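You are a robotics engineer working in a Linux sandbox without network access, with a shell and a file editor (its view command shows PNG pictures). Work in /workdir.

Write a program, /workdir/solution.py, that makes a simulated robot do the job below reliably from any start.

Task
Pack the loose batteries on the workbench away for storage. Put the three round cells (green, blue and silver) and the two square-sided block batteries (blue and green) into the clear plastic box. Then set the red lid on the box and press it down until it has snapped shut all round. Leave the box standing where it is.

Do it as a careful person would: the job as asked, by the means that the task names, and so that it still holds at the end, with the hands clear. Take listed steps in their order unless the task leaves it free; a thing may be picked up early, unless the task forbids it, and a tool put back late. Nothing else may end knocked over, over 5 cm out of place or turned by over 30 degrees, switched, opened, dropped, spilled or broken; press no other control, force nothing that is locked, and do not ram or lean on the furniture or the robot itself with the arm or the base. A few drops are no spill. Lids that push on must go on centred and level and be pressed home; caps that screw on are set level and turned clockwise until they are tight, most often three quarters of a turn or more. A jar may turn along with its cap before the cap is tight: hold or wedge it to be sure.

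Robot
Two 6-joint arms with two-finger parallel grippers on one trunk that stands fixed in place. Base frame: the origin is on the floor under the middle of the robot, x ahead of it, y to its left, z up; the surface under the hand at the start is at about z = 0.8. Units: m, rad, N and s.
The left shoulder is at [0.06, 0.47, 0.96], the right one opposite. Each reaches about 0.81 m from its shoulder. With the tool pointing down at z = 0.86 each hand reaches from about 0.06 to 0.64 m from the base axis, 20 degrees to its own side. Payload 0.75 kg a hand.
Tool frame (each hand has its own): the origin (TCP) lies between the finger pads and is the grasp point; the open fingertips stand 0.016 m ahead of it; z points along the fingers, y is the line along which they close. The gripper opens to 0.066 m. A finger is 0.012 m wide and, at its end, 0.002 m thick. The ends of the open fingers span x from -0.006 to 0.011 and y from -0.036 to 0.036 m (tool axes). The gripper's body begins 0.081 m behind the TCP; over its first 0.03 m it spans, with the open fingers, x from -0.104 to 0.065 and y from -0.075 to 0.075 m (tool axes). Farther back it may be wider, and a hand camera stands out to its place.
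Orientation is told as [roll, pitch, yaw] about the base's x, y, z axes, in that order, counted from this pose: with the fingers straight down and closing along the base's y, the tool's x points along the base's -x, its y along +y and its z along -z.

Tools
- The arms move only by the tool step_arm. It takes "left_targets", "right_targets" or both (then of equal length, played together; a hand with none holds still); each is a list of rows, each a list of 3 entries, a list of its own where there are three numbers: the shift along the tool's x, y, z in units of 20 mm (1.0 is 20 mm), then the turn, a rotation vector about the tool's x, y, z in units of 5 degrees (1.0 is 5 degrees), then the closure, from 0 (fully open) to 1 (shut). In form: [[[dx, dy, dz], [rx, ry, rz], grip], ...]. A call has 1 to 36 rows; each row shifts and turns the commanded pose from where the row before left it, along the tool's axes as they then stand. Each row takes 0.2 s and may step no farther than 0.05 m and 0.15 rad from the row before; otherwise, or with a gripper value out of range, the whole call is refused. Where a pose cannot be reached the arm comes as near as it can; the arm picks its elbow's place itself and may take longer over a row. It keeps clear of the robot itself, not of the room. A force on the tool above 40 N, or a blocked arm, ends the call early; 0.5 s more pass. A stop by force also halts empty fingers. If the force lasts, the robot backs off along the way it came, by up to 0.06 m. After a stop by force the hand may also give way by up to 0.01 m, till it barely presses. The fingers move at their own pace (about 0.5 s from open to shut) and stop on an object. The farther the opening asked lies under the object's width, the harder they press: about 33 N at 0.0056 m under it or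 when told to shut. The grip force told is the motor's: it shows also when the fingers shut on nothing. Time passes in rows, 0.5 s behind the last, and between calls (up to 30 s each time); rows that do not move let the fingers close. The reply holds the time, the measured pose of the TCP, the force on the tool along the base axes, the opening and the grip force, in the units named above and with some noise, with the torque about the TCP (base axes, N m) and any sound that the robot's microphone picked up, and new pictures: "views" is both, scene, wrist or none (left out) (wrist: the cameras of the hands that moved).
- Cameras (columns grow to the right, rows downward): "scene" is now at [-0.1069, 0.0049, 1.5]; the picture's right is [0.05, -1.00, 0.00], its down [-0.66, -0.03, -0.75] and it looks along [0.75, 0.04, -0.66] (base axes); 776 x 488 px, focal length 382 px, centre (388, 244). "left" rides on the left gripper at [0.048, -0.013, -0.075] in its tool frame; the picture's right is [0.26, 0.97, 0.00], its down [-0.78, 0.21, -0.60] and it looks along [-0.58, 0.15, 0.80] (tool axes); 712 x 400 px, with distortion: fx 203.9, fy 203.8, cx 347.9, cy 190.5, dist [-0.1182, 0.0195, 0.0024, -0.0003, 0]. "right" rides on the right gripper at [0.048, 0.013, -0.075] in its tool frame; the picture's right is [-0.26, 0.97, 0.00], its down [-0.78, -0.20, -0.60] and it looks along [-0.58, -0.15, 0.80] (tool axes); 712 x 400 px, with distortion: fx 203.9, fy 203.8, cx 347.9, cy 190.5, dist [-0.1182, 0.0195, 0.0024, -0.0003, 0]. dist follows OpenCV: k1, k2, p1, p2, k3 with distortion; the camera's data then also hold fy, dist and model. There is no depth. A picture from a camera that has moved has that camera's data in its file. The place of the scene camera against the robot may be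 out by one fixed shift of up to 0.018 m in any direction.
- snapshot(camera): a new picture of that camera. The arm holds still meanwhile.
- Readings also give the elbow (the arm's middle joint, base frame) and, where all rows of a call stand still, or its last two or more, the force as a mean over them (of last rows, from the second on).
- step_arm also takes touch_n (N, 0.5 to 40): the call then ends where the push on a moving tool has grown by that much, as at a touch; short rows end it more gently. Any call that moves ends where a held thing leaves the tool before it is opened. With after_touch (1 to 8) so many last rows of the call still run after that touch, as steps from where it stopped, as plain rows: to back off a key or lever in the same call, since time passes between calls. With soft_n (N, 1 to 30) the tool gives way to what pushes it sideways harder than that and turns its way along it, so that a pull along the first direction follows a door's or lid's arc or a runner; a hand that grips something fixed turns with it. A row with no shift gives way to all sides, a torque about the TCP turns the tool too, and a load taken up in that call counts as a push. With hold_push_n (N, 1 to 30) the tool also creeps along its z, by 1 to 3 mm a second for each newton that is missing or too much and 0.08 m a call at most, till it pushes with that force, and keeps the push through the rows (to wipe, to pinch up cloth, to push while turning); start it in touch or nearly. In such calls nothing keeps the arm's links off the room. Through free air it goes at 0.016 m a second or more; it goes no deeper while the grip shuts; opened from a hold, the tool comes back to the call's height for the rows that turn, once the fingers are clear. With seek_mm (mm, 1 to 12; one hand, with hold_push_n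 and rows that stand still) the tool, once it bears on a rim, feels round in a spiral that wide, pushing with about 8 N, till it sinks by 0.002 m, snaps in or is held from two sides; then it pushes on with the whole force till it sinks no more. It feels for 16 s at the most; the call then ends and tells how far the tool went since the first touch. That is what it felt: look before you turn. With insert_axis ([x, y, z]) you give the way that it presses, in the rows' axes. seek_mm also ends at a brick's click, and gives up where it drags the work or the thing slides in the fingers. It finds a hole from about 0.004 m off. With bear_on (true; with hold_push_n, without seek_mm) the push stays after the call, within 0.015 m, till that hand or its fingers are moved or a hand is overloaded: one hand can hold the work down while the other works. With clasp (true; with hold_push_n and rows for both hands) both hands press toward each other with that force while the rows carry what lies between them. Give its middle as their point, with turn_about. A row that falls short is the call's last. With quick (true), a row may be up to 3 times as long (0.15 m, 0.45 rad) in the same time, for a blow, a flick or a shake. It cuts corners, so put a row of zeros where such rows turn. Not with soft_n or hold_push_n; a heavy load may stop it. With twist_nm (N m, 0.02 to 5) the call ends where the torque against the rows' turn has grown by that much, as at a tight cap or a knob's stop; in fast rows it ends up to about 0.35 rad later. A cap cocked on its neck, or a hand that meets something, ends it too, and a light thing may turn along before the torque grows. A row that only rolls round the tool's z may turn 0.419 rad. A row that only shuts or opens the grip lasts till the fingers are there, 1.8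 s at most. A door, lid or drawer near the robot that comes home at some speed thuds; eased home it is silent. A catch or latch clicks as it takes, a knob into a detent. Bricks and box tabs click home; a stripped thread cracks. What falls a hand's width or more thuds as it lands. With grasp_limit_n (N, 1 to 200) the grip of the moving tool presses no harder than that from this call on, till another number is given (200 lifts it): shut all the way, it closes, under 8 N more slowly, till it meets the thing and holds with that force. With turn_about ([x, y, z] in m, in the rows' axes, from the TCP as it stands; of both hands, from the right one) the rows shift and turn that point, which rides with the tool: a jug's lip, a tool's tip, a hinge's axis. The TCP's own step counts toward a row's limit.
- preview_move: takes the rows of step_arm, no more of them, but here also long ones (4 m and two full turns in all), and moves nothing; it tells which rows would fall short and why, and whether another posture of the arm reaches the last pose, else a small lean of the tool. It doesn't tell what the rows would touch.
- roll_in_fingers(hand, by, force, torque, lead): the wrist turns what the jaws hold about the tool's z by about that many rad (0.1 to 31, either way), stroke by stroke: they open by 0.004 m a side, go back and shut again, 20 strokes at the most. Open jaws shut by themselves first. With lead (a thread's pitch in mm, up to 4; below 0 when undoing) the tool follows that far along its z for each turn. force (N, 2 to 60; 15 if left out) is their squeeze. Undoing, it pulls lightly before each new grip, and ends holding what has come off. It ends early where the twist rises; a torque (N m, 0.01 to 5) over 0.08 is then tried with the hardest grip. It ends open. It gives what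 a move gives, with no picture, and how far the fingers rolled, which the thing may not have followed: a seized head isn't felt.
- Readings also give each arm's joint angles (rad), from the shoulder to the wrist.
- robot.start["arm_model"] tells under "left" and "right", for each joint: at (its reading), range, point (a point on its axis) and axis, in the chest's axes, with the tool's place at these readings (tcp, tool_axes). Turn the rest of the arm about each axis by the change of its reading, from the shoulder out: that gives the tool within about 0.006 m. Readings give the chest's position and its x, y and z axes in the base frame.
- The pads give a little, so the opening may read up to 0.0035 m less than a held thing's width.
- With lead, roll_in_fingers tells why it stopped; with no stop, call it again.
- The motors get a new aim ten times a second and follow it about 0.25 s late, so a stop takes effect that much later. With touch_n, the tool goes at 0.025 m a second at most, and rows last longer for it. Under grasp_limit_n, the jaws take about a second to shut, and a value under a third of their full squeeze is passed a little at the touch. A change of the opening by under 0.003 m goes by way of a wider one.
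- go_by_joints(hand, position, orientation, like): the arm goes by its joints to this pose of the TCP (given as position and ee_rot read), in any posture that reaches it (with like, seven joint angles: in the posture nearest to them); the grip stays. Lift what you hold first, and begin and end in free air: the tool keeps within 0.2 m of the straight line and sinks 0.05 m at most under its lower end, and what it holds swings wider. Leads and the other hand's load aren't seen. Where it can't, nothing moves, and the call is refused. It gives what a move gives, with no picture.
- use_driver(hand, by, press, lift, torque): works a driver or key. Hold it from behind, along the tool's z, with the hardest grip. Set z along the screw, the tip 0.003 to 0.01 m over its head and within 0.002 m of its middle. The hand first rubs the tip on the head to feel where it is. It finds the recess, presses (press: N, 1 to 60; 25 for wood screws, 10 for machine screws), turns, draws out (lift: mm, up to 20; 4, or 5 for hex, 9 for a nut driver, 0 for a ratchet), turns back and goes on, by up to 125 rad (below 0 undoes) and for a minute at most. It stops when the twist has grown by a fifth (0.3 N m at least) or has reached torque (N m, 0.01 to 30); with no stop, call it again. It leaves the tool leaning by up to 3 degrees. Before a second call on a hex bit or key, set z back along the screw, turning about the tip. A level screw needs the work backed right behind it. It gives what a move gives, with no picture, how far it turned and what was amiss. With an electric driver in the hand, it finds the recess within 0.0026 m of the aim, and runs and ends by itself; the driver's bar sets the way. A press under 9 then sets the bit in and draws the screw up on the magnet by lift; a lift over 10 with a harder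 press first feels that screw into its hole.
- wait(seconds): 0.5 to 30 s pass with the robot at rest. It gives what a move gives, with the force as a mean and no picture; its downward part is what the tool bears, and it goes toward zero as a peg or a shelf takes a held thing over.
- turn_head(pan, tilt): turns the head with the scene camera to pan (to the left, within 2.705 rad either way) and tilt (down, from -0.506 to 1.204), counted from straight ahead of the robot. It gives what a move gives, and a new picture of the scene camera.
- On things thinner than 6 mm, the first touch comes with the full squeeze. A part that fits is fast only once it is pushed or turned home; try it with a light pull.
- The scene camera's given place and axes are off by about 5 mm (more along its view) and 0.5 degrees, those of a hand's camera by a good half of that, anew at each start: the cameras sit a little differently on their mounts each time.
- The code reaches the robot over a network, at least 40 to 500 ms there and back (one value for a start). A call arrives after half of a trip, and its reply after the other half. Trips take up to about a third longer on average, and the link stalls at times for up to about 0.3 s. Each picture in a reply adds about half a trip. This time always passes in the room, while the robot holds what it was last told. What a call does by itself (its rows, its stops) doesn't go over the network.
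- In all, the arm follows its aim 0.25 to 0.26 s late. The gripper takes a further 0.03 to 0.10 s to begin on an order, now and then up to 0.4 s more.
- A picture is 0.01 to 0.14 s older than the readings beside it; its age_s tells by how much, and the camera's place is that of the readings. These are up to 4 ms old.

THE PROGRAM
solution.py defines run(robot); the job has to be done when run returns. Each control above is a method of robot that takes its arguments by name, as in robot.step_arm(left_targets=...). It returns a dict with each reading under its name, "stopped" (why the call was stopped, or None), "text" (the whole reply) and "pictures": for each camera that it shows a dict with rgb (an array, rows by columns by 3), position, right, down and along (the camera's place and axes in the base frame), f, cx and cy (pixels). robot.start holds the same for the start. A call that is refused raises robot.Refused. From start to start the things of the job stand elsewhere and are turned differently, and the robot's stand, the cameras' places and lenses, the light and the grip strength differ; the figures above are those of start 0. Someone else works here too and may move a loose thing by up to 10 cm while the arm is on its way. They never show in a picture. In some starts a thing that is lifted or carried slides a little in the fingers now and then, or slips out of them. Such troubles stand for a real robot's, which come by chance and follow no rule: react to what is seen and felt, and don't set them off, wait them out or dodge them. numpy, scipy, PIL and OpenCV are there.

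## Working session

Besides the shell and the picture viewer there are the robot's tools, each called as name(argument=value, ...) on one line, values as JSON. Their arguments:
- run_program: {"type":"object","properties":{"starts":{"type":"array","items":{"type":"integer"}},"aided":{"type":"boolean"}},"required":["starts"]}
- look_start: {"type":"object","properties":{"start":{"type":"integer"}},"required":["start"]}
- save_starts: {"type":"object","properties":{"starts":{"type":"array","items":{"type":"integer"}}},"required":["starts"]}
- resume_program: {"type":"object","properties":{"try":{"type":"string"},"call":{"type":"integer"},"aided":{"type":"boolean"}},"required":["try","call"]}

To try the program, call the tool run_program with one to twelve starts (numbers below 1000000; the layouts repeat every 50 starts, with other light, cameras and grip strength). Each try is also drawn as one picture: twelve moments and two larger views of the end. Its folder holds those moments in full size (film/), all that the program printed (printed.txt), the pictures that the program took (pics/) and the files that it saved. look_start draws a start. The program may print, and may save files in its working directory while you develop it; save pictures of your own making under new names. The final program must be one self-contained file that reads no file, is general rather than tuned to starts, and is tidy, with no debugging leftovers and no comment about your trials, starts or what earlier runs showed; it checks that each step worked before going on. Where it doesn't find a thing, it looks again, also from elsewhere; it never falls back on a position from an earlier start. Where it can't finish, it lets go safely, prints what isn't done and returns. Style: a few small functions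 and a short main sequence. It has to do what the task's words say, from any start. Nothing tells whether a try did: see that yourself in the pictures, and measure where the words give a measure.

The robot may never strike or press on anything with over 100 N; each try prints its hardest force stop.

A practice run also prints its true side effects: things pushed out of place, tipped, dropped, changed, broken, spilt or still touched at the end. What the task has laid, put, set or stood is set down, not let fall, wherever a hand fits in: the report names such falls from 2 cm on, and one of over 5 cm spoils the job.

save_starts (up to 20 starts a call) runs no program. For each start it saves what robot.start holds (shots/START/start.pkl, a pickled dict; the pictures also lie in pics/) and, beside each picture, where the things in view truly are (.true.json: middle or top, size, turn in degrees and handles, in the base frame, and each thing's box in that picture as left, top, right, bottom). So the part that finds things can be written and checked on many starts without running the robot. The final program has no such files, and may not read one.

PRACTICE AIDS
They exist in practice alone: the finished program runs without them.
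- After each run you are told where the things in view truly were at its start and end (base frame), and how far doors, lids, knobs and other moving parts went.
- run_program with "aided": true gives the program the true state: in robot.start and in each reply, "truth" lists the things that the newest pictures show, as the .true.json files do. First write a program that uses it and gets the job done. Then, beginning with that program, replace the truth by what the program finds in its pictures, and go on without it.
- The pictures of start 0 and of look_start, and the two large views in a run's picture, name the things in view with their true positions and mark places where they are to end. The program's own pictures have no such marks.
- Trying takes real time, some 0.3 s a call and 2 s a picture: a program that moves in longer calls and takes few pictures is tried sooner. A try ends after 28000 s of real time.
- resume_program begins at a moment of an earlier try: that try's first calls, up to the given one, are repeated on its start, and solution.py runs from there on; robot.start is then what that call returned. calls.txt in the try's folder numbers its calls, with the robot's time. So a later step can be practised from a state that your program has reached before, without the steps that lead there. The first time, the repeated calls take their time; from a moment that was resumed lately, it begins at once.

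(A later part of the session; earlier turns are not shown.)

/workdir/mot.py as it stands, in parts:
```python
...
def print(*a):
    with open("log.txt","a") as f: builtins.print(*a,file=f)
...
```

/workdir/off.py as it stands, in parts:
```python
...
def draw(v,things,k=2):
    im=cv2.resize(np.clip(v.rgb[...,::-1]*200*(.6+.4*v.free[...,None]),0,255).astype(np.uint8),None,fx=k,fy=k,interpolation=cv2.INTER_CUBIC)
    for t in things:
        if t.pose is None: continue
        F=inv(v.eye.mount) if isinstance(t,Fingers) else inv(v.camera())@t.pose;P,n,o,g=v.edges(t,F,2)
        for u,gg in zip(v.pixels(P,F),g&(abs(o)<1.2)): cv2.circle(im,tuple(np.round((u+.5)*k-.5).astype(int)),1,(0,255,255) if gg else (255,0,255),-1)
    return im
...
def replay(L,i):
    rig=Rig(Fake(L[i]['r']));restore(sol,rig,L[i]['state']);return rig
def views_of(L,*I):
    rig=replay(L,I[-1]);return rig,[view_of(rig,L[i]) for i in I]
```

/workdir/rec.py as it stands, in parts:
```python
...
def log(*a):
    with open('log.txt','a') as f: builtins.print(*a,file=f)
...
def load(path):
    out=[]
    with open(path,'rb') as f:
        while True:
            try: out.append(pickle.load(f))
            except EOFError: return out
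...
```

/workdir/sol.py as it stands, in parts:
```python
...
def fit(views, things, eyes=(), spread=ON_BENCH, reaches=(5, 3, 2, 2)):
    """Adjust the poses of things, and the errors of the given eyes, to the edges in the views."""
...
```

```bash
cd /workdir && cat src/5_rig.py src/6_find.py src/7_pack.py
```

```text
class Rig:
    """The robot, and what it knows of the things."""

    def __init__(self, robot):
        self.robot = robot
        self.arms = self.left, self.right = Arm(self, "left"), Arm(self, "right")
        self.box, self.lid, self.dish = Box("clear"), Lid("red"), Dish("steel")
        self.batteries = [Cell("silver"), Cell("blue"), Cell("green"), Block("blue"), Block("green")]
        self.gazes = itertools.cycle((0, 0.35, -0.35))
        self.snaps = 0
        self.take(robot.start, reset=True)

    def take(self, reply, reset=False):
        for arm in self.arms:
            arm.read(reply, reset or "commanded pose is now" in reply["text"])
        self.snaps += reply["text"].count("snap")
        for arm in self.arms:
            if arm.held and arm.width < 0.006:
                lost, arm.held = arm.held, None
                lost.astray = True
                raise Trouble(f"the {lost.name} slipped out of the fingers")
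        if reply.get("stopped"):
            raise Trouble(reply["stopped"])

    def look(self, eye):
        self.take(self.robot.wait(seconds=0.5))
        picture = self.robot.snapshot(camera=eye.name)["pictures"][eye.name]
        return View(eye, picture, self.left.blinds(eye) + self.right.blinds(eye))

    def known(self):
        return [thing for thing in (self.lid, self.dish, self.box, *self.batteries) if thing.pose is not None]

    def other(self, arm):
        return self.right if arm is self.left else self.left

    def clearance(self, points, arm, without=None):
        """How far each cloud of points keeps from the bench, the robot's foot, the other hand and the things."""
        other = carried(inv(self.other(arm).tool()), points)
        gaps = [points[..., 2] - TABLE + 0.006,
                outside(points[..., 0] - 0.19, points[..., 2] - 0.84),
                outside(norm(other[..., :2], axis=-1) - np.clip(0.04 - other[..., 2], 0, 0.12), other[..., 2] - 0.02)]
        gaps += [thing.distance(points) for thing in self.known() if thing is not without]
        return np.min(gaps, axis=(0, -1))


def viewpoints(arm, target, distance, count, dip):
    """Postures, as unlike as can be, from which the hand's camera looks down at a point."""
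    toward = target - arm.shoulder
    turn, lean, roll = grid(range(-90, 91, 30), (10, 25, 40, 55), range(-120, 121, 30)).T * DEG
    tools = aim(np.arctan2(toward[1], toward[0]) + turn, lean, roll + turn)
    sight = tools[:, :3, :3] @ unit(Z - 0.3 * X)
    tools[:, :3, 3] = target - distance * sight - (tools @ arm.mount)[:, :3, 3]
    postures = arm.joints(tools)
    off = abs(np.arcsin(-sight[:, 2]) - dip)
    good = (reachable(postures) & (off < 25 * DEG) & (arm.clearance(tools) > 0.05)
            & (abs(postures[:, 3]) < 1.3) & (postures[:, 4] > 0.5))
    postures = postures[good]
    chosen = list(postures[np.argsort(norm(postures[:, 3:] - [0, 1.3, 0], axis=1) + 3 * off[good])[:1]])
    while 0 < len(chosen) < count:
        chosen.append(max(postures, key=lambda q: norm((q - chosen) * [3, 2, 2, 1, 1.5, 0.6], axis=1).min()))
    return chosen


# ---------------------------------------------------------------- finding things

def support(views, thing):
    """The share of a thing's outline in sight that lies on edges."""
    found, in_sight = sum(view.support(thing) for view in views)
    return found / (in_sight + 5)


def locate(views, thing, near=None, reach=0.02):
    """Update a thing's pose if it shows within reach of a point, or else of where it was."""
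    before, trials = thing.pose, []
    near = before[:3, 3] if near is None else near
    scores, poses = zip(*(match(views, thing, stance, near, reach) for stance in thing.stances()))
    for start in poses if before is None else (*poses, before):
        thing.pose = start
        fit(views, [thing])
        trials.append((support(views, thing), thing.pose))
    share, best = max(trials, key=lambda trial: trial[0])
    found = max(scores) + share > 0.55
    thing.pose, thing.astray = best if found else before, not found
    return found


def glance(rig, arm):
    return [rig.look(arm), rig.look(rig.head)]


def inspect(rig, arm, point, distance=0.22, count=1, dip=70 * DEG):
    """Views of a point from a hand that is brought round it."""
    arm.opening, views = OPEN, []
    for q in sorted(viewpoints(arm, point, distance, count, dip), key=lambda q: q[5]):
        arm.travel(q)
        views.append(rig.look(arm))
    return views


def find(rig, thing):
    """Search ever wider for a thing that is not where it was, with the head and the free hands."""
    near = WORK_AREA if thing.pose is None else np.r_[thing.pose[:2, 3], TABLE]
    for reach, distance, count in ((0.16, 0.24, 2), (0.36, 0.32, 4)):
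        views = []
        for arm in rig.arms:
            views += [] if arm.held else inspect(rig, arm, near, distance, count)
            arm.park()
        views.append(rig.look(rig.head))
        for view, other in itertools.product(views, rig.known()):
            if other is not thing and other.colour == thing.colour:
                view.hide(carried(other.pose, other.corners))
        if locate(views, thing, near, reach):
            return
    raise Trouble(f"the {thing.name} is nowhere to be seen")


def calibrate(rig, overview):
    """Look at the things from many sides, and fit their poses together with the errors of the arms and the head."""
    views, eyes = [overview], [rig.head, *rig.arms]
    marks = [thing for thing in rig.known() if thing.colour in CHANNELS]
    middle = np.mean([thing.pose[:3, 3] for thing in rig.known()], axis=0)
    for arm in rig.arms:
        own = inspect(rig, arm, middle + [-0.02, 0.04 * arm.side - 0.04, 0], 0.27, 7)
        arm.park()
        if len(own) < 7:
            raise Trouble(f"the things are out of the {arm.name} hand's reach")
        fit_mount(arm, own)
        guess_errors(arm, own, marks)
        views += own
    afterwards = rig.look(rig.head)
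    if any(support([afterwards], thing) < support([overview], thing) / 2 - 0.05 for thing in rig.known()):
        raise Trouble("something was moved meanwhile")
    fit(views, marks, eyes, reaches=(10, 8, 6, 4, 3, 2))
    for thing in (rig.box, *rig.batteries):
        if not locate(views[::3], thing, middle, 0.32):
            thing.pose = None
    fit(views, rig.known(), eyes, reaches=(3, 2, 2, 2, 2))


def survey(rig):
    """Find all things; each time that this is tried the head looks another way."""
    for arm in rig.arms:
        arm.park()
    pan = next(rig.gazes)
    rig.robot.turn_head(pan=pan, tilt=0.7)
    rig.robot.wait(seconds=1)
    rig.head = Head(rig.robot.snapshot(camera="scene")["pictures"]["scene"])
    overview = rig.look(rig.head)
    for thing in (rig.lid, rig.box, *rig.batteries):
        thing.pose = None
        locate([overview], thing, WORK_AREA + 0.4 * pan * Y, 0.36)
    if rig.lid.pose is None or len(rig.known()) < 4:
        raise Trouble("the lid and the batteries are not in sight")
    calibrate(rig, overview)
    if rig.box.pose is None:
        find(rig, rig.box)
    rig.dish.pose = pose([*rig.lid.pose[:2, 3], TABLE + rig.dish.h])


# ---------------------------------------------------------------- the batteries

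HOVER = 0.075


def raised(T, height):
    return pose(Z * height) @ T


def strain(q):
    """Cost of postures: infinite out of reach, and growing as the arm stretches or its wrist straightens."""
    cost = 2 * ramp(q[..., 2], 1.2, 0.8) ** 2 + ramp(abs(q[..., 4]), 0.6, 0.2) + ramp(abs(q[..., 5]), 2.6, 3)
    return np.where(reachable(q), cost, np.inf)


def squeeze(clearance, wanted):
    """Cost of having less room than wanted."""
    return (np.maximum(wanted - clearance, 0) / (2.5 * MM)) ** 2


def grasps(battery):
    """Tool poses that hold a battery across a level axis, its width in each, and their costs."""
    middle, axes = battery.pose[:3, 3], battery.pose[:3, :3].T
    tilts = (-12, 0, 12) if isinstance(battery, Cell) else (0,)
    level = [k for k in (0, 1) if abs(axes[k, 2]) < 0.5]
    k, sense, lean, tilt = grid(level, (1, -1), range(-56, 57, 8), tilts).T
    across, lean, tilt = axes[k.astype(int)] * sense[:, None], lean * DEG, tilt * DEG
    height = np.maximum(middle[2] - 4.5 * MM + (middle[2] > TABLE + 0.015) * 8 * MM, TABLE + 1.5 * MM + 5 * MM * abs(np.sin(lean)))
    tools = (pose(middle * [1, 1, 0] + np.outer(height, Z)) @ spin(Z, np.arctan2(-across[:, 0], across[:, 1]))
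             @ spin(X, tilt) @ aim(0, lean) @ pose(-TIP))
    return tools, 2 * np.where(k, battery.b, battery.a), (lean / 0.6) ** 2 + (tilt / 0.15) ** 2


def berths(rig, battery, lying):
    """Poses for a battery just over the floor of the box, and their costs: cells go to one end, blocks to the other."""
    box, cell = rig.box, isinstance(battery, Cell)
    x, y, yaw, roll = (grid(range(-52, 53, 2), (0,), (80, 90, 100, 260, 270, 280), (-24, -12, 0, 12, 24)) if cell else
                       grid(range(-56, 57, 4), range(-18, 19, 6), range(0, 360, 30), (0,))).T
    lengthwise = lying[:3, 2 if abs(lying[2, 2]) < 0.5 else 0]
    stance = spin(Z, -np.arctan2(lengthwise[1], lengthwise[0])) @ pose(-lying[:3, 3]) @ lying
    height = lying[2, 3] - box.pose[2, 3] + 8 * MM
    poses = box.pose @ pose(np.c_[x, y, 0 * x] * MM + Z * height) @ spin(Z, yaw * DEG) @ stance @ spin(Z, roll * DEG)
    body = carried(poses, np.vstack([battery.ring(z)[::3] for z in np.linspace(-battery.h, battery.h, 7)]))
    room = np.min([thing.distance(body) for thing in rig.known() if thing is not battery], axis=(0, 2))
    far_end = np.sign(box.pose[:3, 0] @ (box.pose[:3, 3] - rig.left.shoulder))
    costs = squeeze(room, 5 * MM) + (roll / 30) ** 2 + (-0.12 if cell else 0.05) * far_end * x - 0.03 * abs(y)
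    keep = room > min(MM, room.max() - 2 * MM)
    return poses[keep], costs[keep] - costs[keep].min()


def best_berth(arm, battery, width, tools, costs, limit):
    """Cost and tool pose of the best way to set a battery down, if one is cheaper than the limit."""
    costs, best = costs + strain(arm.joints(tools)) + 0.1 * strain(arm.joints(raised(tools, HOVER))), None
    for batch in np.array_split(np.argsort(costs), 1 + len(costs) // 60):
        if costs[batch[0]] < limit:
            totals = costs[batch] + squeeze(arm.clearance(tools[batch], width + 0.005, battery), 9 * MM)
            if totals.min() < limit:
                limit, best = totals.min(), tools[batch[totals.argmin()]]
    return limit, best


def plan_grasp(rig, battery):
    """The best arm, grasp and width for taking a battery and setting it down in the box."""
    tools, widths, grasp_costs = grasps(battery)
    places, place_costs = berths(rig, battery, battery.pose)
    options = []
    for arm in rig.arms:
        q = arm.joints(tools)
        costs = grasp_costs + strain(q) + 0.1 * strain(arm.joints(raised(tools, HOVER))) + 0.2 * norm(q - arm.q, axis=1)
        options += [(cost + squeeze(arm.clearance(tool, width + 0.018, battery), 6 * MM), arm, tool, width)
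                    for cost, tool, width in zip(costs, tools, widths) if cost < np.inf]
    best, plan = 50, None
    for cost, arm, tool, width in sorted(options, key=lambda option: option[0]):
        more, place = best_berth(arm, battery, width, places @ inv(battery.pose) @ tool, place_costs, best - cost)
        if place is not None:
            best, plan = cost + more, (arm, tool, width)
    if plan is None:
        raise Trouble(f"no way to take the {battery.name} to the box")
    return plan


def hovers(arm, T):
    return norm(gap(arm.tool(), raised(T, HOVER)) * [1, 1, 1, 0.03, 0.03, 0.03]) < 0.02


def take_battery(rig, battery):
    """Bring a hand over a battery, looking and planning anew until it lies under that hand, and lift it."""
    for looks in range(5):
        if battery.astray:
            find(rig, battery)
        if rig.box.holds(battery):
            return None
        arm, grasp, width = plan_grasp(rig, battery)
        if looks and hovers(arm, grasp):
            arm.opening = width + 0.018
            arm.move(raised(grasp, HOVER))
            arm.settle(raised(grasp, 0.025), 2 * MM)
            arm.settle(grasp, 2 * MM, free=False)
            arm.seize(battery, width)
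            arm.move(raised(grasp, 0.03))
            return arm
        rig.other(arm).park()
        arm.opening = OPEN
        arm.travel(arm.joints(raised(grasp, HOVER)))
        locate(glance(rig, arm), battery)
    raise Trouble(f"the {battery.name} does not lie still")


def track_box(rig, views):
    """Update the box and the batteries in it."""
    inside = [(battery, inv(rig.box.pose) @ battery.pose) for battery in rig.batteries if rig.box.holds(battery)]
    if not locate(views, rig.box, reach=0.15):
        find(rig, rig.box)
    for battery, berth in inside:
        battery.pose = rig.box.pose @ berth


def stow_battery(rig, arm):
    """Bring the held battery over the box, looking and planning anew until the box stands under it, and set it down."""
    battery, width = arm.held, arm.width + MM
    for looks in range(5):
        places, costs = berths(rig, battery, arm.source @ arm.hold)
        _, place = best_berth(arm, battery, width, places @ inv(arm.hold), costs, 60)
        if place is None:
            break
        if looks and hovers(arm, place):
            arm.settle(raised(place, 0.065), 2.5 * MM)
            arm.move(raised(place, 0.015))
            arm.settle(place, 2 * MM, free=False)
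            arm.release(width + 0.005)
            arm.move(raised(place, HOVER), free=False)
            return
        arm.travel(arm.joints(raised(place, HOVER)))
        track_box(rig, glance(rig, arm))
    raise Trouble(f"no way to set the {battery.name} down in the box")


def check_contents(rig, arm):
    """Look into the box. A battery that does not show there is looked for on the bench."""
    views = inspect(rig, arm, rig.box.pose[:3, 3], 0.2) + [rig.look(rig.head)]
    track_box(rig, views)
    for battery in filter(rig.box.holds, rig.batteries):
        if not locate(views, battery, rig.box.pose[:3, 3], 0.09):
            find(rig, battery)


def pack(rig):
    """Put the batteries into the box. One that gives trouble goes to the end of the queue."""
    while loose := [battery for battery in rig.batteries if not rig.box.holds(battery)]:
        rig.batteries.sort(key=lambda battery: battery is loose[0])
        if arm := take_battery(rig, loose[0]):
            stow_battery(rig, arm)
            check_contents(rig, arm)
        if not rig.box.holds(loose[0]):
            raise Trouble(f"the {loose[0].name} did not end up in the box")
```

```bash
cd /workdir && cat src/8_lid.py; cat rec.py drv_lid.py solution.py build.sh sh.py ed.py
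```

```text
# ---------------------------------------------------------------- the lid

ENTRY, GRIPPED = 20 * DEG, 7.5 * DEG
CARRY = 0.92

# The lid fits the rim within a millimetre, so it is hooked over the far end and then over the far side of the box.
LANDING = ((4, 4, 20, 3.5, 0), (4, 4, 13, 3.5, 0), (-2, 4, 13, 3.5, 0), (-3.5, 4, 3.5, 1, 5),
           (-4, -3.5, 3.5, 1, 5), (-4.5, -4.5, 3, 3.5, 1))


class Pinch:
    """A way to move the lid by a corner, one finger on top and one under its skirt; it is too wide to grasp across."""

    def __init__(self, lid, start, goal, arm, bend, corner, angle, roll):
        self.lid, self.start, self.goal, self.arm, self.bend, self.roll = lid, start, goal, arm, bend, roll
        self.corner, self.angle = corner, angle
        outward = corner * [np.cos(angle), np.sin(angle), 0]
        self.edge = pose(corner * [lid.a - lid.r, lid.b - lid.r, 0] + lid.r * outward - lid.h * Z)
        self.heading = np.arctan2(-outward[1], -outward[0])

    def tool(self, lid_pose, pitch=GRIPPED, depth=8 * MM):
        """Pose of the tool for a pose of the lid. Only pitched down does the hand's body clear the bench."""
        middle = np.sign(self.roll) * (self.lid.h + 4 * MM * pitch) * Y
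        return lid_pose @ self.edge @ aim(self.heading, np.pi / 2 - pitch, self.roll) @ pose(middle + depth * Z - TIP)

    def landing(self, lengthwise, across, height, end_dip, side_dip):
        """The goal, shifted (mm) and dipped (degrees) away from the held corner, which is raised."""
        shift = Z * height - self.corner * [lengthwise, across, 0]
        dip = np.cross(self.corner * [end_dip, side_dip, 0], Z)
        return self.goal @ self.edge @ pose(shift * MM, dip * DEG) @ inv(self.edge)

    def passage(self):
        """Tool poses that carry the lid from over its start to over its goal."""
        A, B = (pose([*T[:2, 3], CARRY], Z * np.arctan2(T[1, 0], T[0, 0])) for T in (self.start, self.goal))
        return self.tool(nudged(A, np.outer(np.linspace(0, 1, 16), gap(A, B))))

    def cost(self):
        arm, low = self.arm, self.goal[2, 3] < TABLE + 0.06
        end = (self.goal, ENTRY) if low else (self.landing(*LANDING[-1]), GRIPPED)
        ends = np.array([self.tool(*at, depth) for at in ((self.start, ENTRY), end) for depth in (-0.02, 0.008)])
        tools = np.vstack([ends[:2], self.passage(), ends[2:]])
        path = arm.joints(tools, self.bend)
        cost = strain(path).max() + (abs(np.diff(path, axis=0)).max() / 0.5) ** 4 + ((self.angle - 35 * DEG) / 0.25) ** 2
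        if cost == np.inf:
            return cost
        return cost + (self.bend < 0) + squeeze(arm.rig.clearance(carried(tools, HAND_BODY), arm, self.lid).min(), 14 * MM)


def best_pinch(rig, start, goals):
    pinches = [Pinch(rig.lid, start, *options) for options in itertools.product(
        goals, rig.arms, (1, -1), grid((1, -1), (1, -1), (0,)), np.arange(28, 53, 8) * DEG, (np.pi / 2, -np.pi / 2))]
    costs = [pinch.cost() for pinch in pinches]
    return min(costs), pinches[np.argmin(costs)]


def plan_lid(rig):
    """The next move of the lid: onto the box or, where no arm can do that well, round on the spot first."""
    lid, box = rig.lid, rig.box
    seats = box.pose @ pose(Z * (box.h + lid.h)) @ spin(Z, np.array([0, np.pi]))
    best, plan = best_pinch(rig, lid.pose, seats)
    for turn in np.array([-30, 30, -55, 55, -80, 80]) * DEG:
        if best > 3:
            between = lid.pose @ spin(Z, turn)
            cost, pinch = best_pinch(rig, lid.pose, [between])
            cost += 2 + best_pinch(rig, between, seats)[0]
            if cost < best:
                best, plan = cost, pinch
    if best > 25:
        raise Trouble("no way to take the lid to the box")
    return plan


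def take_lid(rig, pinch):
    arm, lid = pinch.arm, rig.lid
    rig.other(arm).park()
    arm.opening = 0.036
    arm.travel(arm.joints(raised(pinch.tool(lid.pose, ENTRY, -0.02), 0.06), pinch.bend))
    arm.settle(raised(pinch.tool(lid.pose, ENTRY, -0.02), 0.01), 3 * MM)
    fit([rig.look(arm)], [lid], spread=np.repeat([2 * MM, 1e-5], 3), reaches=(10, 6, 4, 3, 2))
    arm.settle(pinch.tool(lid.pose, ENTRY, -0.005))
    arm.settle(pinch.tool(lid.pose, ENTRY), step=0.005, free=False)
    arm.seize(lid, 2 * lid.h, force=8)
    arm.hold = inv(pinch.tool(np.eye(4)))
    arm.move(pinch.passage()[0], step=0.006)
    arm.grip(0)


def sight_held_lid(rig, arm, views):
    fit(views, [rig.lid], spread=np.repeat([0.005, 0.1], 3), reaches=(12, 10, 8, 6, 4, 3, 2, 2))
    arm.hold = inv(arm.tool()) @ rig.lid.pose


def let_go(arm, opening):
    arm.release(opening)
    arm.move(arm.tool() @ pose(-0.028 * Z), step=0.004, free=False)
    arm.move(raised(arm.tool(), 0.06))


def set_on_box(rig, pinch):
    arm, seat = pinch.arm, inv(rig.box.pose) @ pinch.goal
    arm.move(pinch.tool(pinch.landing(0, 0, 45, 2, 0)))
    views = inspect(rig, rig.other(arm), pinch.goal[:3, 3], dip=35 * DEG) + [rig.look(rig.head)]
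    sight_held_lid(rig, arm, views + [rig.look(arm)])
    track_box(rig, views)
    pinch.goal = rig.box.pose @ seat
    first, *rest = (pinch.landing(*stage) @ inv(arm.hold) for stage in LANDING)
    arm.settle(first)
    for T in rest:
        arm.move(T, step=0.003, free=False)
    let_go(arm, 0.024)


def move_lid(rig):
    pinch = plan_lid(rig)
    arm = pinch.arm
    take_lid(rig, pinch)
    arm.follow(arm.joints(pinch.passage(), pinch.bend))
    if pinch.goal[2, 3] > TABLE + 0.06:
        return set_on_box(rig, pinch)
    sight_held_lid(rig, arm, [rig.look(arm), rig.look(rig.head)])
    slip = inv(pinch.tool(rig.lid.pose)) @ arm.tool()
    arm.grip(0, force=8)
    arm.settle(raised(pinch.tool(pinch.goal), 0.028) @ slip)
    arm.move(pinch.tool(pinch.goal, ENTRY) @ slip, step=0.004, free=False)
    let_go(arm, 0.036)
    rig.lid.pose = pinch.goal


"""Development wrapper: logs every call, reading, picture and truth."""
import pickle,builtins,traceback,time,numpy as np
np.set_printoptions(precision=4,suppress=True,linewidth=200)
def log(*a):
    with open('log.txt','a') as f: builtins.print(*a,file=f)
class Rec:
    def __init__(s,robot):
        s.robot=robot;s.rig=None;s.start=robot.start;s.Refused=robot.Refused;s.n=0;s.np=0;s.last={k:v for k,v in robot.start.items() if k!='pictures'};s.T={};s.truth(robot.start);s.f=open('log.pkl','wb')
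    def truth(s,r):
        for t in r.get('truth') or []:
            n=t['name']
            if 'block' in n:
                c=[k for k in s.T if 'block' in k];d=[np.linalg.norm(np.subtract(s.T[k]['centre'],t['centre'])) for k in c]
                n=c[int(np.argmin(d))] if len(c)==2 or (c and d[0]<0.01) else 'block%d'%len(c)
            s.T[n]=t
    def __getattr__(s,name):
        def call(**k):
            r=getattr(s.robot,name)(**k);s.n+=1;s.truth(r)
            if 'left_position' in r: s.last={a:v for a,v in r.items() if a!='pictures'}
            extra=[l for l in r.get('text','').split('\n') if l and not l.startswith(('time','left_','right_','chest','head','left joints','right joints'))]
            if name=='step_arm' and (extra or r.get('stopped')): log('  !',s.n,name,r.get('stopped'),extra)
            for c,p in (r.get('pictures') or {}).items():
                pickle.dump(dict(cam=c,pic=p,r=s.last,T=dict(s.T),n=s.n,state=state(s.rig) if s.rig else None),s.f);s.f.flush();s.np+=1
            return r
        return call
def load(path):
    out=[]
    with open(path,'rb') as f:
        while True:
            try: out.append(pickle.load(f))
            except EOFError: return out
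def watch(sol,rec):
    old=sol.Arm.follow
    def follow(self,path,free=True,pause=1,**k):
        q0=self.q.copy();L=self.learnt.copy()
        try: old(self,path,free,pause,**k)
        finally:
            e=sol.gap(self.tool(path[-1]),self.tool())
            log('    mv',rec.n,self.name[0],self.tool()[:3,3],'e',(e[:3]*1e3).round(1),np.degrees(e[3:]).round(1),'q',self.q.round(2),'F',rec.last[self.name+'_contact_force'],'w',self.width,'t',rec.last['time'])
            if free:
                with open('band.txt','a') as f: builtins.print(self.side,*path[-1],*((path[-1]-[q0,*path][-2])*len(path)),*(self.q-path[-1]),*L.ravel(),len(path),file=f)
    sol.Arm.follow=follow
    oldl=sol.locate;oldm=sol.match
    def match(*a):
        s,p=oldm(*a);rec.score=max(s,rec.score);return s,p
    def locate(views,thing,*a,**k):
        rec.score=0;t0=time.time();ok=oldl(views,thing,*a,**k)
        log('  loc',rec.n,'pic',rec.np-1,thing.name,ok,'%.2f'%rec.score,describe(sol,rec,thing),['%d/%d'%tuple(v.support(thing)) for v in views] if thing.pose is not None else '','%.1fs'%(time.time()-t0));return ok
    sol.locate=locate;sol.match=match
def true_thing(rec,t):
    n={'Lid':'lid','Box':'clear spares box','Dish':'steel parts dish','Cell':t.colour+' rechargeable cell'}.get(type(t).__name__)
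    c=[v for k,v in rec.T.items() if (k==n if n else 'block' in k)]
    return min(c,key=lambda v:np.linalg.norm(v['centre']-t.pose[:3,3])) if c else None
def describe(sol,rec,t):
    if t.pose is None: return 'none'
    cell=isinstance(t,sol.Cell);v=t.pose[:3,2*cell];y=np.degrees(np.arctan2(v[1],v[0]))+90*cell;tr=true_thing(rec,t)
    s='%s yaw %.1f tilt %.1f'%(t.pose[:3,3].round(4),y,np.degrees(np.arccos(np.clip(t.pose[2,2],-1,1))))
    return s+(' ERR %s %.1f tt %s'%(((t.pose[:3,3]-tr['centre'])*1e3).round(1),(y-tr.get('yaw',0)+90)%180-90,tr.get('tilt')) if tr else '')
def inbox(rec):
    if 'clear spares box' not in rec.T: return
    b=rec.T['clear spares box'];a=np.radians(b['yaw']);R=np.array([[np.cos(a),np.sin(a),0],[-np.sin(a),np.cos(a),0],[0,0,1]])
    log('## box',b['centre'],b['yaw'],b.get('tilt'),*[(k[:6],(R@np.subtract(t['centre'],[*b['centre'][:2],.8])*1e3).round().astype(int).tolist(),int((t.get('yaw',0)-b['yaw']+90)%180-90),t.get('tilt')) for k,t in rec.T.items() if 'cell' in k or 'block' in k or k=='lid'])

def state(rig):
    return dict(arms=[dict(error=a.error.copy(),mount=a.mount.copy(),learnt=a.learnt.copy(),opening=a.opening,command=a.command,command_q=a.command_q,hold=a.hold,held=a.held.name if a.held else None) for a in rig.arms],head=(rig.head.told,rig.head.error.copy()) if getattr(rig,'head',None) else None,things={t.name:t.pose for t in (rig.lid,rig.dish,rig.box,*rig.batteries)})
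def restore(sol,rig,st):
    for t in (rig.lid,rig.dish,rig.box,*rig.batteries): t.pose=st['things'][t.name]
    for a,d in zip(rig.arms,st['arms']):
        a.__dict__.update(d);a.held={t.name:t for t in (rig.lid,rig.dish,rig.box,*rig.batteries)}.get(d['held'])
    if st['head']: rig.head=object.__new__(sol.Head) if getattr(rig,'head',None) is None else rig.head;rig.head.told,rig.head.error=st['head']
def lidrel(rec,tag=''):
    b,t=rec.T['clear spares box'],rec.T['lid'];a=np.radians(b['yaw']);R=np.array([[np.cos(a),np.sin(a),0],[-np.sin(a),np.cos(a),0],[0,0,1]])
    log('#L',tag,(R@np.subtract(t['centre'],b['centre'])*1e3).round(1),'dyaw',(t['yaw']-b['yaw']+90)%180-90,'tilt',t['tilt'],t['foot_top_z'],'lid',t['centre'],t['yaw'],'box',b['centre'],b['yaw'],b['tilt'],'dish',rec.T.get('steel parts dish',{}).get('centre'))
import sys,os,glob
sys.path.insert(0,'/workdir')
import sol
from rec import *
def setup(robot,name='packed.pkl'):
    rec=Rec(robot);watch(sol,rec);rig=rec.rig=sol.Rig(rec)
    s=os.getcwd().split('start')[-1].split('_')[0]
    restore(sol,rig,pickle.load(open(sorted(glob.glob(f'/workdir/runs/*_start{s}/{name}'))[-1],'rb')))
    rec.snapshot(camera='scene')
    old=sol.Arm.follow
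    def follow(self,*a,**k):
        old(self,*a,**k)
        if np.linalg.norm(self.tool()[:3,3]-rig.lid.pose[:3,3])<0.13 and abs(self.tool()[2,3]-rig.lid.pose[2,3])<.05:
            rec.snapshot(camera=self.name);lidrel(rec)
    sol.Arm.follow=follow
    of=sol.fit
    def fit(views,things,*a,**k):
        p=things[0].pose;of(views,things,*a,**k);t=things[0];g=sol.gap(p,t.pose)
        log('  fit pic',rec.np-1,t.name,'by',(g[:3]*1e3).round(1),np.degrees(g[3:]).round(1),describe(sol,rec,t),['%d/%d'%tuple(v.support(t)) for v in views])
    sol.fit=fit
    return rec,rig
import sys
sys.path.insert(0,'/workdir')
from drv_lid import *
def run(robot):
    rec,rig=setup(robot)
    for i in range(2):
        sol.move_lid(rig)
        if rig.lid.pose[2,3]>.856: break
        for a in rig.arms: a.park()
        sol.locate(sol.inspect(rig,rig.right,rig.lid.pose[:3,3])+[rig.look(rig.head)],rig.lid)
    for a in rig.arms: rig.look(a)
    rig.look(rig.head);lidrel(rec,'end')
#!/bin/bash
cd /workdir; cat src/[0-9]_*.py > sol.py; python3 -c "import sol"
import sys,re
for l in open(f'runs/{sys.argv[1]}/log.txt'):
    l=l.rstrip()
    if l.startswith('    mv'): l=re.sub(r' q \[.*?\]','',l).split(' t ')[0]
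    if l.startswith('#L'): l=re.sub(r' dish.*','',l)
    print(re.sub(r' +',' ',l)[:170])
def sub(f,a,b):
    import glob
    f=glob.glob(f'/workdir/src/{f}_*.py')[0] if isinstance(f,int) else f
    s=open(f).read();assert s.count(a)==1,(f,a,s.count(a));open(f,'w').write(s.replace(a,b))
```

```bash
cd /workdir && python3 sh.py 024_start5 | tail -60; ls runs/024_start5
```

```text
 mv 2 r [ 0.3217 -0.2878 0.9249] e [2.5 1.9 2.2] [ 0.9 0.1 -0.1] F [9.6, -1.8, -2.0] w 0.0359
 mv 3 r [ 0.3181 -0.2875 0.8756] e [-1.1 2.3 2.9] [0.8 0.1 0.2] F [-1.0, -0.5, 4.6] w 0.0359
#L [201.6 12.1 20. ] dyaw -8.0 tilt 0 [0.842, 0.859] lid [0.36, -0.19, 0.85] -90.0 box [0.32, 0.008, 0.83] -82.0 0
 mv 5 r [ 0.3174 -0.288 0.8714] e [-1.8 1.8 -1.3] [0.2 0.6 0.3] F [-5.0, 0.2, -1.3] w 0.0359
#L [201.6 12.1 20. ] dyaw -8.0 tilt 0 [0.842, 0.859] lid [0.36, -0.19, 0.85] -90.0 box [0.32, 0.008, 0.83] -82.0 0
 fit pic 3 red lid by [-1.3 -3. -0.1] [-0. 0. 0.] [ 0.3687 -0.1877 0.8498] yaw 90.2 tilt 0.0 ERR [ 8.7 2.3 -0.2] 0.2 tt 0 ['79/311']
 mv 9 r [ 0.3249 -0.2801 0.8588] e [-1.3 1.3 1.3] [0.4 0.1 0.2] F [-2.5, -1.1, 6.0] w 0.0359
#L [201.6 12.1 20. ] dyaw -8.0 tilt 0 [0.842, 0.859] lid [0.36, -0.19, 0.85] -90.0 box [0.32, 0.008, 0.83] -82.0 0
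 mv 11 r [ 0.3253 -0.28 0.8588] e [-0.9 1.4 1.3] [ 0.4 -0.1 0.2] F [-4.4, -1.2, 7.6] w 0.0359
#L [201.6 12.1 20. ] dyaw -8.0 tilt 0 [0.842, 0.859] lid [0.36, -0.19, 0.85] -90.0 box [0.32, 0.008, 0.83] -82.0 0
 mv 13 r [ 0.3252 -0.2805 0.8576] e [-0.9 0.9 0.1] [0.2 0.2 0.2] F [-2.5, -0.7, 1.7] w 0.0359
#L [201.6 12.1 20. ] dyaw -8.0 tilt 0 [0.842, 0.859] lid [0.36, -0.19, 0.85] -90.0 box [0.32, 0.008, 0.83] -82.0 0
 mv 15 r [ 0.3321 -0.2705 0.8508] e [-1.2 1. -2.2] [0.1 0.6 0.1] F [-4.7, 1.6, -1.8] w 0.0359
#L [201.6 12.1 20. ] dyaw -8.0 tilt 0 [0.842, 0.859] lid [0.36, -0.19, 0.85] -90.0 box [0.32, 0.008, 0.83] -82.0 0
 mv 17 r [ 0.333 -0.2701 0.8526] e [-0.3 1.3 -0.4] [0.2 0.1 0.2] F [-2.3, -1.5, 2.9] w 0.0359
#L [201.6 12.1 20. ] dyaw -8.0 tilt 0 [0.842, 0.859] lid [0.36, -0.19, 0.85] -90.0 box [0.32, 0.008, 0.83] -82.0 0
 mv 19 r [ 0.3339 -0.2686 0.8544] e [0.9 1.5 1.8] [ 0.5 -0.1 -0.3] F [-3.6, -3.4, -1.3] w 0.0177
#L [201.6 12.1 21. ] dyaw -8.0 tilt 1 [0.842, 0.86] lid [0.36, -0.19, 0.851] -90.0 box [0.32, 0.008, 0.83] -82.0 0
 mv 21 r [ 0.3342 -0.2682 0.8548] e [0.3 0.4 0.4] [ 0. -0. -0.] F [-3.6, -4.3, 2.4] w 0.0177
#L [201.6 12.1 20. ] dyaw -8.0 tilt 0 [0.842, 0.859] lid [0.36, -0.19, 0.85] -90.0 box [0.32, 0.008, 0.83] -82.0 0
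 mv 23 r [ 0.3347 -0.2696 0.9236] e [1.4 0.8 2.2] [ 0.3 -0.5 -0.1] F [2.0, 0.7, 6.1] w 0.0161
#L [201.1 15.2 92. ] dyaw -8.0 tilt 0 [0.913, 0.931] lid [0.363, -0.189, 0.922] -90.0 box [0.32, 0.008, 0.83] -82.0 0
 mv 25 r [ 0.3347 -0.2696 0.9237] e [-0. -0. 0.1] [ 0.1 -0. -0.1] F [-1.0, -2.5, 0.0] w 0.0156
#L [201.1 15.2 92. ] dyaw -8.0 tilt 0 [0.914, 0.931] lid [0.363, -0.189, 0.922] -90.0 box [0.32, 0.008, 0.83] -82.0 0
 mv 27 r [ 0.3037 -0.0787 0.9188] e [ 0.3 -2.2 -2.6] [-0.7 -0.1 0.2] F [-3.8, -6.1, -1.5] w 0.0156
#L [ 2.1 0.7 85. ] dyaw 0.0 tilt 2 [0.904, 0.926] lid [0.321, 0.006, 0.915] -82.0 box [0.32, 0.008, 0.83] -82.0 0
 mv 29 r [ 0.3036 -0.0764 0.9146] e [ 0.4 -0.3 0.5] [-0.4 -0.1 0.3] F [-1.8, 0.1, -2.7] w 0.0156
#L [ 0. 0. 78.] dyaw 0.0 tilt 3 [0.895, 0.922] lid [0.32, 0.008, 0.908] -82.0 box [0.32, 0.008, 0.83] -82.0 0
 mv 31 l [0.3004 0.0826 0.9894] e [-2.6 1.7 1.9] [ 0. -0. -0.] F [-4.8, 8.9, -5.5] w 0.066
 fit pic 17 red lid by [ 0.6 0. -2.1] [-0.7 0. 0.3] [0.3289 0.0135 0.9076] yaw 98.8 tilt 3.1 ERR [ 7.9 5.5 -0.4] 0.8 tt 3 ['144/358', '50/73', '77/250']
 fit pic 17 clear box by [ 0.3 0.2 -0. ] [-0. 0. -0.7] [0.3265 0.0139 0.8298] yaw 97.3 tilt 0.0 ERR [ 6.5 5.9 -0.2] -0.7 tt 0 ['37/339', '73/289']
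 fit pic 17 clear box by [-1.2 0.2 -0. ] [-0. 0. -0.9] [0.3265 0.0138 0.8298] yaw 97.4 tilt 0.0 ERR [ 6.5 5.8 -0.2] -0.6 tt 0 ['36/339', '73/289']
 loc 37 pic 17 clear box False 0.12 [0.3277 0.0136 0.8298] yaw 98.3 tilt 0.0 ERR [ 7.7 5.6 -0.2] 0.3 tt 0 ['28/338', '68/288'] 1.5s
 mv 38 l [0.3314 0.5357 1.0561] e [ 0.4 0.6 -0.8] [-1.1 -0.3 0. ] F [4.5, -0.1, 2.5] w 0.066
 mv 39 r [ 0.3365 -0.5204 1.0568] e [-2.1 -0.7 -3.3] [ 0.9 -0.2 -0. ] F [-3.7, 1.4, -6.8] w 0.0156
 fit pic 18 clear box by [ 0.3 -0.7 0. ] [-0. -0. 0.4] [0.3279 0.0129 0.8298] yaw 98.4 tilt 0.0 ERR [ 7.9 4.9 -0.2] 0.4 tt 0 ['222/344']
 fit pic 18 clear box by [ 0.3 -0.6 0. ] [-0. -0. 0.2] [0.328 0.013 0.8298] yaw 98.4 tilt 0.0 ERR [ 8. 5. -0.2] 0.4 tt 0 ['216/344']
 loc 41 pic 18 clear box True 0.47 [0.3279 0.0129 0.8298] yaw 98.4 tilt 0.0 ERR [ 7.9 4.9 -0.2] 0.4 tt 0 ['222/344'] 0.8s
 mv 43 r [ 0.3086 -0.073 0.8919] e [ 2.5 -1. 1.7] [ 0.2 -0. -0.3] F [-4.8, -6.0, 1.8] w 0.0156
#L [220.2 12.2 35. ] dyaw -25.0 tilt 19 [0.825, 0.905] lid [0.344, -0.004, 0.865] -98.0 box [0.268, 0.203, 0.83] -73.0 0
 mv 45 r [ 0.3076 -0.0726 0.8898] e [ 1.6 -0.6 -0.3] [ 0.1 0.1 -0.4] F [-0.5, -3.9, -4.7] w 0.0156
#L [219.9 11.2 34. ] dyaw -25.0 tilt 18 [0.825, 0.902] lid [0.343, -0.004, 0.864] -98.0 box [0.268, 0.203, 0.83] -73.0 0
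 mv 47 r [ 0.3069 -0.0721 0.8902] e [ 0.9 -0. 0. ] [ 0. -0. 0.] F [-3.0, -2.4, -1.6] w 0.0156
#L [218.6 10.5 35. ] dyaw -25.0 tilt 18 [0.827, 0.903] lid [0.342, -0.003, 0.865] -98.0 box [0.268, 0.203, 0.83] -73.0 0
 mv 49 r [ 0.3069 -0.0718 0.885 ] e [0.8 0.2 1.9] [ 0.2 0.1 -0.2] F [-1.5, -1.6, 1.5] w 0.0156
#L [219.4 8.6 33. ] dyaw -27.0 tilt 16 [0.828, 0.897] lid [0.343, -0.003, 0.863] -99.0 box [0.267, 0.203, 0.83] -72.0 0
 mv 51 r [ 0.3067 -0.0774 0.883 ] e [-0.2 0.6 -0.1] [-0.2 -0. 0.3] F [0.7, -1.2, -4.3] w 0.0156
#L [224.8 5.8 30. ] dyaw -27.0 tilt 16 [0.825, 0.895] lid [0.342, -0.008, 0.86] -99.0 box [0.267, 0.204, 0.83] -72.0 0
 mv 53 r [ 0.3095 -0.0785 0.8763] e [1.4 1.3 2.8] [ 0.2 -0.3 0.1] F [0.7, -0.4, 4.5] w 0.0156
#L [225.4 7.7 26. ] dyaw -26.0 tilt 15 [0.824, 0.888] lid [0.344, -0.008, 0.856] -98.0 box [0.267, 0.204, 0.83] -72.0 0
 mv 55 r [ 0.3021 -0.0812 0.8736] e [1.3 0.2 0.1] [-0.1 0. -0.1] F [1.6, 1.4, -1.7] w 0.0156
#L [226.4 1.1 24. ] dyaw -27.0 tilt 14 [0.823, 0.886] lid [0.338, -0.011, 0.854] -99.0 box [0.267, 0.204, 0.83] -72.0 0
 mv 57 r [ 0.3002 -0.0821 0.8734] e [ 1.2 -0.4 0.2] [ 0. -0. 0.2] F [0.0, 2.9, -3.4] w 0.0156
#L [228. -0.5 26. ] dyaw -28.0 tilt 12 [0.827, 0.884] lid [0.337, -0.013, 0.856] -100.0 box [0.267, 0.204, 0.83] -72.0 0
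 mv 59 r [ 0.3004 -0.0821 0.8735] e [ 0.2 -0. 0.1] [-0. -0.1 0. ] F [-1.4, -1.4, 0.1] w 0.0237
#L [229.3 0.2 22. ] dyaw -27.0 tilt 13 [0.823, 0.882] lid [0.338, -0.014, 0.852] -99.0 box [0.267, 0.204, 0.83] -72.0 0
 mv 61 r [ 0.2872 -0.1066 0.8748] e [-0.4 -0.1 -3.7] [-0.7 0.1 0.1] F [-0.9, -2.1, -9.7] w 0.0237
#L [244.6 -20.6 20. ] dyaw -24.0 tilt 16 [0.815, 0.884] lid [0.323, -0.035, 0.85] -96.0 box [0.267, 0.204, 0.83] -72.0 0
 mv 63 r [ 0.2871 -0.1055 0.9339] e [-0.1 1.1 -0.8] [ 0. -0. 0.1] F [1.4, 0.6, 0.2] w 0.0237
#L end [239.7 -39. 1. ] dyaw -40.0 tilt 17 [0.803, 0.859] lid [0.304, -0.036, 0.831] -112.0 box [0.267, 0.204, 0.83] -72.0 0
band.txt
calls.txt
film
film.png
log.pkl
log.txt
pics
printed.txt
solution.py
```

```bash
cd /workdir && cat off.py; cat mont.py crop.py; cat t9.py
```

```text
from sol import *
import sol,sys,glob,time
from rec import load
np.set_printoptions(precision=2,suppress=True,linewidth=200)
class Fake:
    def __init__(s,r): s.start=r
def true_of(T,rig):
    bl=sorted([t for k,t in T.items() if 'block' in k],key=lambda t:-t['centre'][1])
    return dict(zip([rig.lid,rig.box,*rig.batteries],[T['lid'],T['clear spares box'],T['silver rechargeable cell'],T['blue rechargeable cell'],T['green rechargeable cell'],*bl]))
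def yaw(t):
    v=t.pose[:3,2] if isinstance(t,Cell) else t.pose[:3,0]
    return np.degrees(np.arctan2(v[1],v[0]))+(90 if isinstance(t,Cell) else 0)
def err(t,tr): return np.r_[(t.pose[:3,3]-tr['centre'])*1e3,(yaw(t)-tr['yaw']+90)%180-90].round(1)
def view_of(rig,l):
    for a in rig.arms: a.read(l['r'],True)
    if l['cam']=='scene' and getattr(rig,'head',None) is None: rig.head=Head(l['pic'])
    e=rig.head if l['cam']=='scene' else getattr(rig,l['cam'])
    return View(e,l['pic'],rig.left.blinds(e)+rig.right.blinds(e))
def draw(v,things,k=2):
    im=cv2.resize(np.clip(v.rgb[...,::-1]*200*(.6+.4*v.free[...,None]),0,255).astype(np.uint8),None,fx=k,fy=k,interpolation=cv2.INTER_CUBIC)
    for t in things:
        if t.pose is None: continue
        F=inv(v.eye.mount) if isinstance(t,Fingers) else inv(v.camera())@t.pose;P,n,o,g=v.edges(t,F,2)
        for u,gg in zip(v.pixels(P,F),g&(abs(o)<1.2)): cv2.circle(im,tuple(np.round((u+.5)*k-.5).astype(int)),1,(0,255,255) if gg else (255,0,255),-1)
    return im
from rec import restore
def replay(L,i):
    rig=Rig(Fake(L[i]['r']));restore(sol,rig,L[i]['state']);return rig
def views_of(L,*I):
    rig=replay(L,I[-1]);return rig,[view_of(rig,L[i]) for i in I]
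import sys,cv2,numpy as np
# mont.py out cols scale files...
o=sys.argv[1];c=int(sys.argv[2]);s=float(sys.argv[3]);ims=[]
for f in sys.argv[4:]:
    im=cv2.imread(f);im=cv2.resize(im,None,fx=s,fy=s,interpolation=cv2.INTER_AREA if s<1 else cv2.INTER_CUBIC)
    cv2.putText(im,f.split('/')[-1][:-4],(4,14),0,0.5,(0,255,255),1);ims.append(im)
H=max(i.shape[0] for i in ims);W=max(i.shape[1] for i in ims);n=-(-len(ims)//c)
M=np.zeros((H*n,W*c,3),np.uint8)
for k,i in enumerate(ims): M[k//c*H:k//c*H+i.shape[0],k%c*W:k%c*W+i.shape[1]]=i
cv2.imwrite(o,M)
import sys,cv2
# crop.py in out x0 y0 x1 y1 scale
i,o=sys.argv[1:3]; x0,y0,x1,y1=map(int,sys.argv[3:7]); s=float(sys.argv[7])
im=cv2.imread(i)[y0:y1,x0:x1]
cv2.imwrite(o,cv2.resize(im,None,fx=s,fy=s,interpolation=cv2.INTER_CUBIC))
from off import *
import pickle,os
def cases():
  out=[]
  for run in sorted(glob.glob('runs/021_*')):
    L=load(run+'/log.pkl');shift=None
    for i,l in enumerate(L):
        if l['cam']!='scene' or i<2 or i==3: continue
        I=[i] if i==2 or L[i-1]['cam']=='scene' else [i-1,i]
        rig,V=views_of(L,*I);tr=l['T']['clear spares box'];b=rig.box
        if i>2 and shift is None: shift=b.pose[:3,3]-tr['centre']
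        c=tr['centre']+(shift if i>2 else np.zeros(3));H=any(a.held for a in rig.arms)
        if i==2 or H or i%12==11: yield run[-1],('W' if i==2 else 'H' if H else 'I'),rig,V,c,tr['yaw']
def maps(rgb,seen,P,kind):
    pale=cv2.erode(hues(rgb)['pale']*seen,np.ones((3,3)));light=np.log(rgb.mean(-1)+.01)
    nb=lambda s:blur(light*pale,s/P)/(blur(pale,s/P)+1e-4)
    s1,s2,g=kind
    f=(nb(s1*MM) if s1 else light)-nb(s2*MM)
    return -np.tanh(f/g)*pale
def dip(b,T,eye,middle,half,P,d,rings):
    p,w=b.outline(carried(inv(T),eye[None])[0])
    if rings==3: k=p[:,2]>0;p,w=p[k],w[k]
    p=carried(T,p);w=w@T[:3,:3].T
    flat=(eye+(p-eye)*((middle[2]-eye[2])/(p[:,2]-eye[2]))[:,None]-middle)[:,:2];n=np.c_[w[:,1],-w[:,0]]
    m=np.zeros((2*half+1,)*2,np.float32)
    for s in(1,-1):
      for t in (-1.7,0,1.7):
        u=(flat+s*d*MM*n+t*MM*w[:,:2])/P+half;i=np.floor(u).astype(int).clip(0,2*half-1);f=(u-i).clip(0,1)
        for a in(0,1):
            for c in(0,1): np.add.at(m,(i[:,1]+c,i[:,0]+a),s*abs(1-a-f[:,0])*abs(1-c-f[:,1]))
    return m/len(p)/6
def search(V,b,near,reach,P,kind,d,rings,step):
    span=round(reach/P);half=int((.09 if rings==3 else .12)/P);middle=np.r_[near[:2],.857];poses=pose([*near[:2],0])@turned(b.h,np.eye(4),step);S=0;N=0;sol.PIXEL=P
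    for v in V:
        rgb,seen=v.top_view(middle,(span+half)*P);m=maps(rgb,seen,P,kind);eye=v.camera()[:3,3]
        S=S+np.array([cv2.matchTemplate(m,dip(b,T,eye,middle,half,P,d,rings),cv2.TM_CCORR) for T in poses])
    sol.PIXEL=1.5*MM
    M=S.max(0);r,c=np.unravel_index(M.argmax(),M.shape);far=norm(np.indices(M.shape)-np.array([r,c])[:,None,None],axis=0)*P>.012
    return M.max(),M[far].max(),middle[:2]+P*np.array([c-span,r-span])
if __name__=='__main__':
  C=list(cases())
  for cfg in eval(sys.argv[1]):
    R={};t0=time.time()
    for s,k,rig,V,c,y in C:
        a,b,p=search(V,rig.box,WORK_AREA if k=='W' else c+[.04,.04,0],.3 if k=='W' else .12,*cfg)
        R.setdefault(k,[]).append((a,a/b,norm(p-c[:2])<(.022 if k=='W' else .006)))
    print(cfg,'%.0fs'%(time.time()-t0))
    for k,r in R.items(): r=np.array(r);print('   ',k,int(r[:,2].sum()),'/',len(r),'score',np.percentile(r[:,0],[0,50]),'ratio',np.percentile(r[:,1],[0,20,50]),flush=True)
```

```bash
cd /workdir && cat > u1.py <<'E'
from off import *
L=load('runs/024_start5/log.pkl');print([(i,l['cam'],l['n']) for i,l in enumerate(L)][:22])
rig,V=views_of(L,15,16,17,18)
rig2=replay(L,18)
rig,V=views_of(L,15,16,17)
fit(V,[rig.lid],spread=np.repeat([0.005, 0.1], 3), reaches=(12, 10, 8, 6, 4, 3, 2, 2))
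for k,v in enumerate(V): cv2.imwrite(f'v/a{k}.png',draw(v,[rig.lid,rig.box]))
E
python3 u1.py && python3 crop.py v/a0.png v/b0.png 400 100 1100 600 1.4 && python3 crop.py v/a1.png v/b1.png 560 440 1060 800 2 && python3 mont.py v/m.png 2 1 v/b0.png v/b1.png
```

```text
[(0, 'scene', 1), (1, 'right', 4), (2, 'right', 6), (3, 'right', 8), (4, 'right', 10), (5, 'right', 12), (6, 'right', 14), (7, 'right', 16), (8, 'right', 18), (9, 'right', 20), (10, 'right', 22), (11, 'right', 24), (12, 'right', 26), (13, 'right', 28), (14, 'right', 30), (15, 'left', 33), (16, 'scene', 35), (17, 'right', 37), (18, 'scene', 41), (19, 'right', 44), (20, 'right', 46), (21, 'right', 48)]
```

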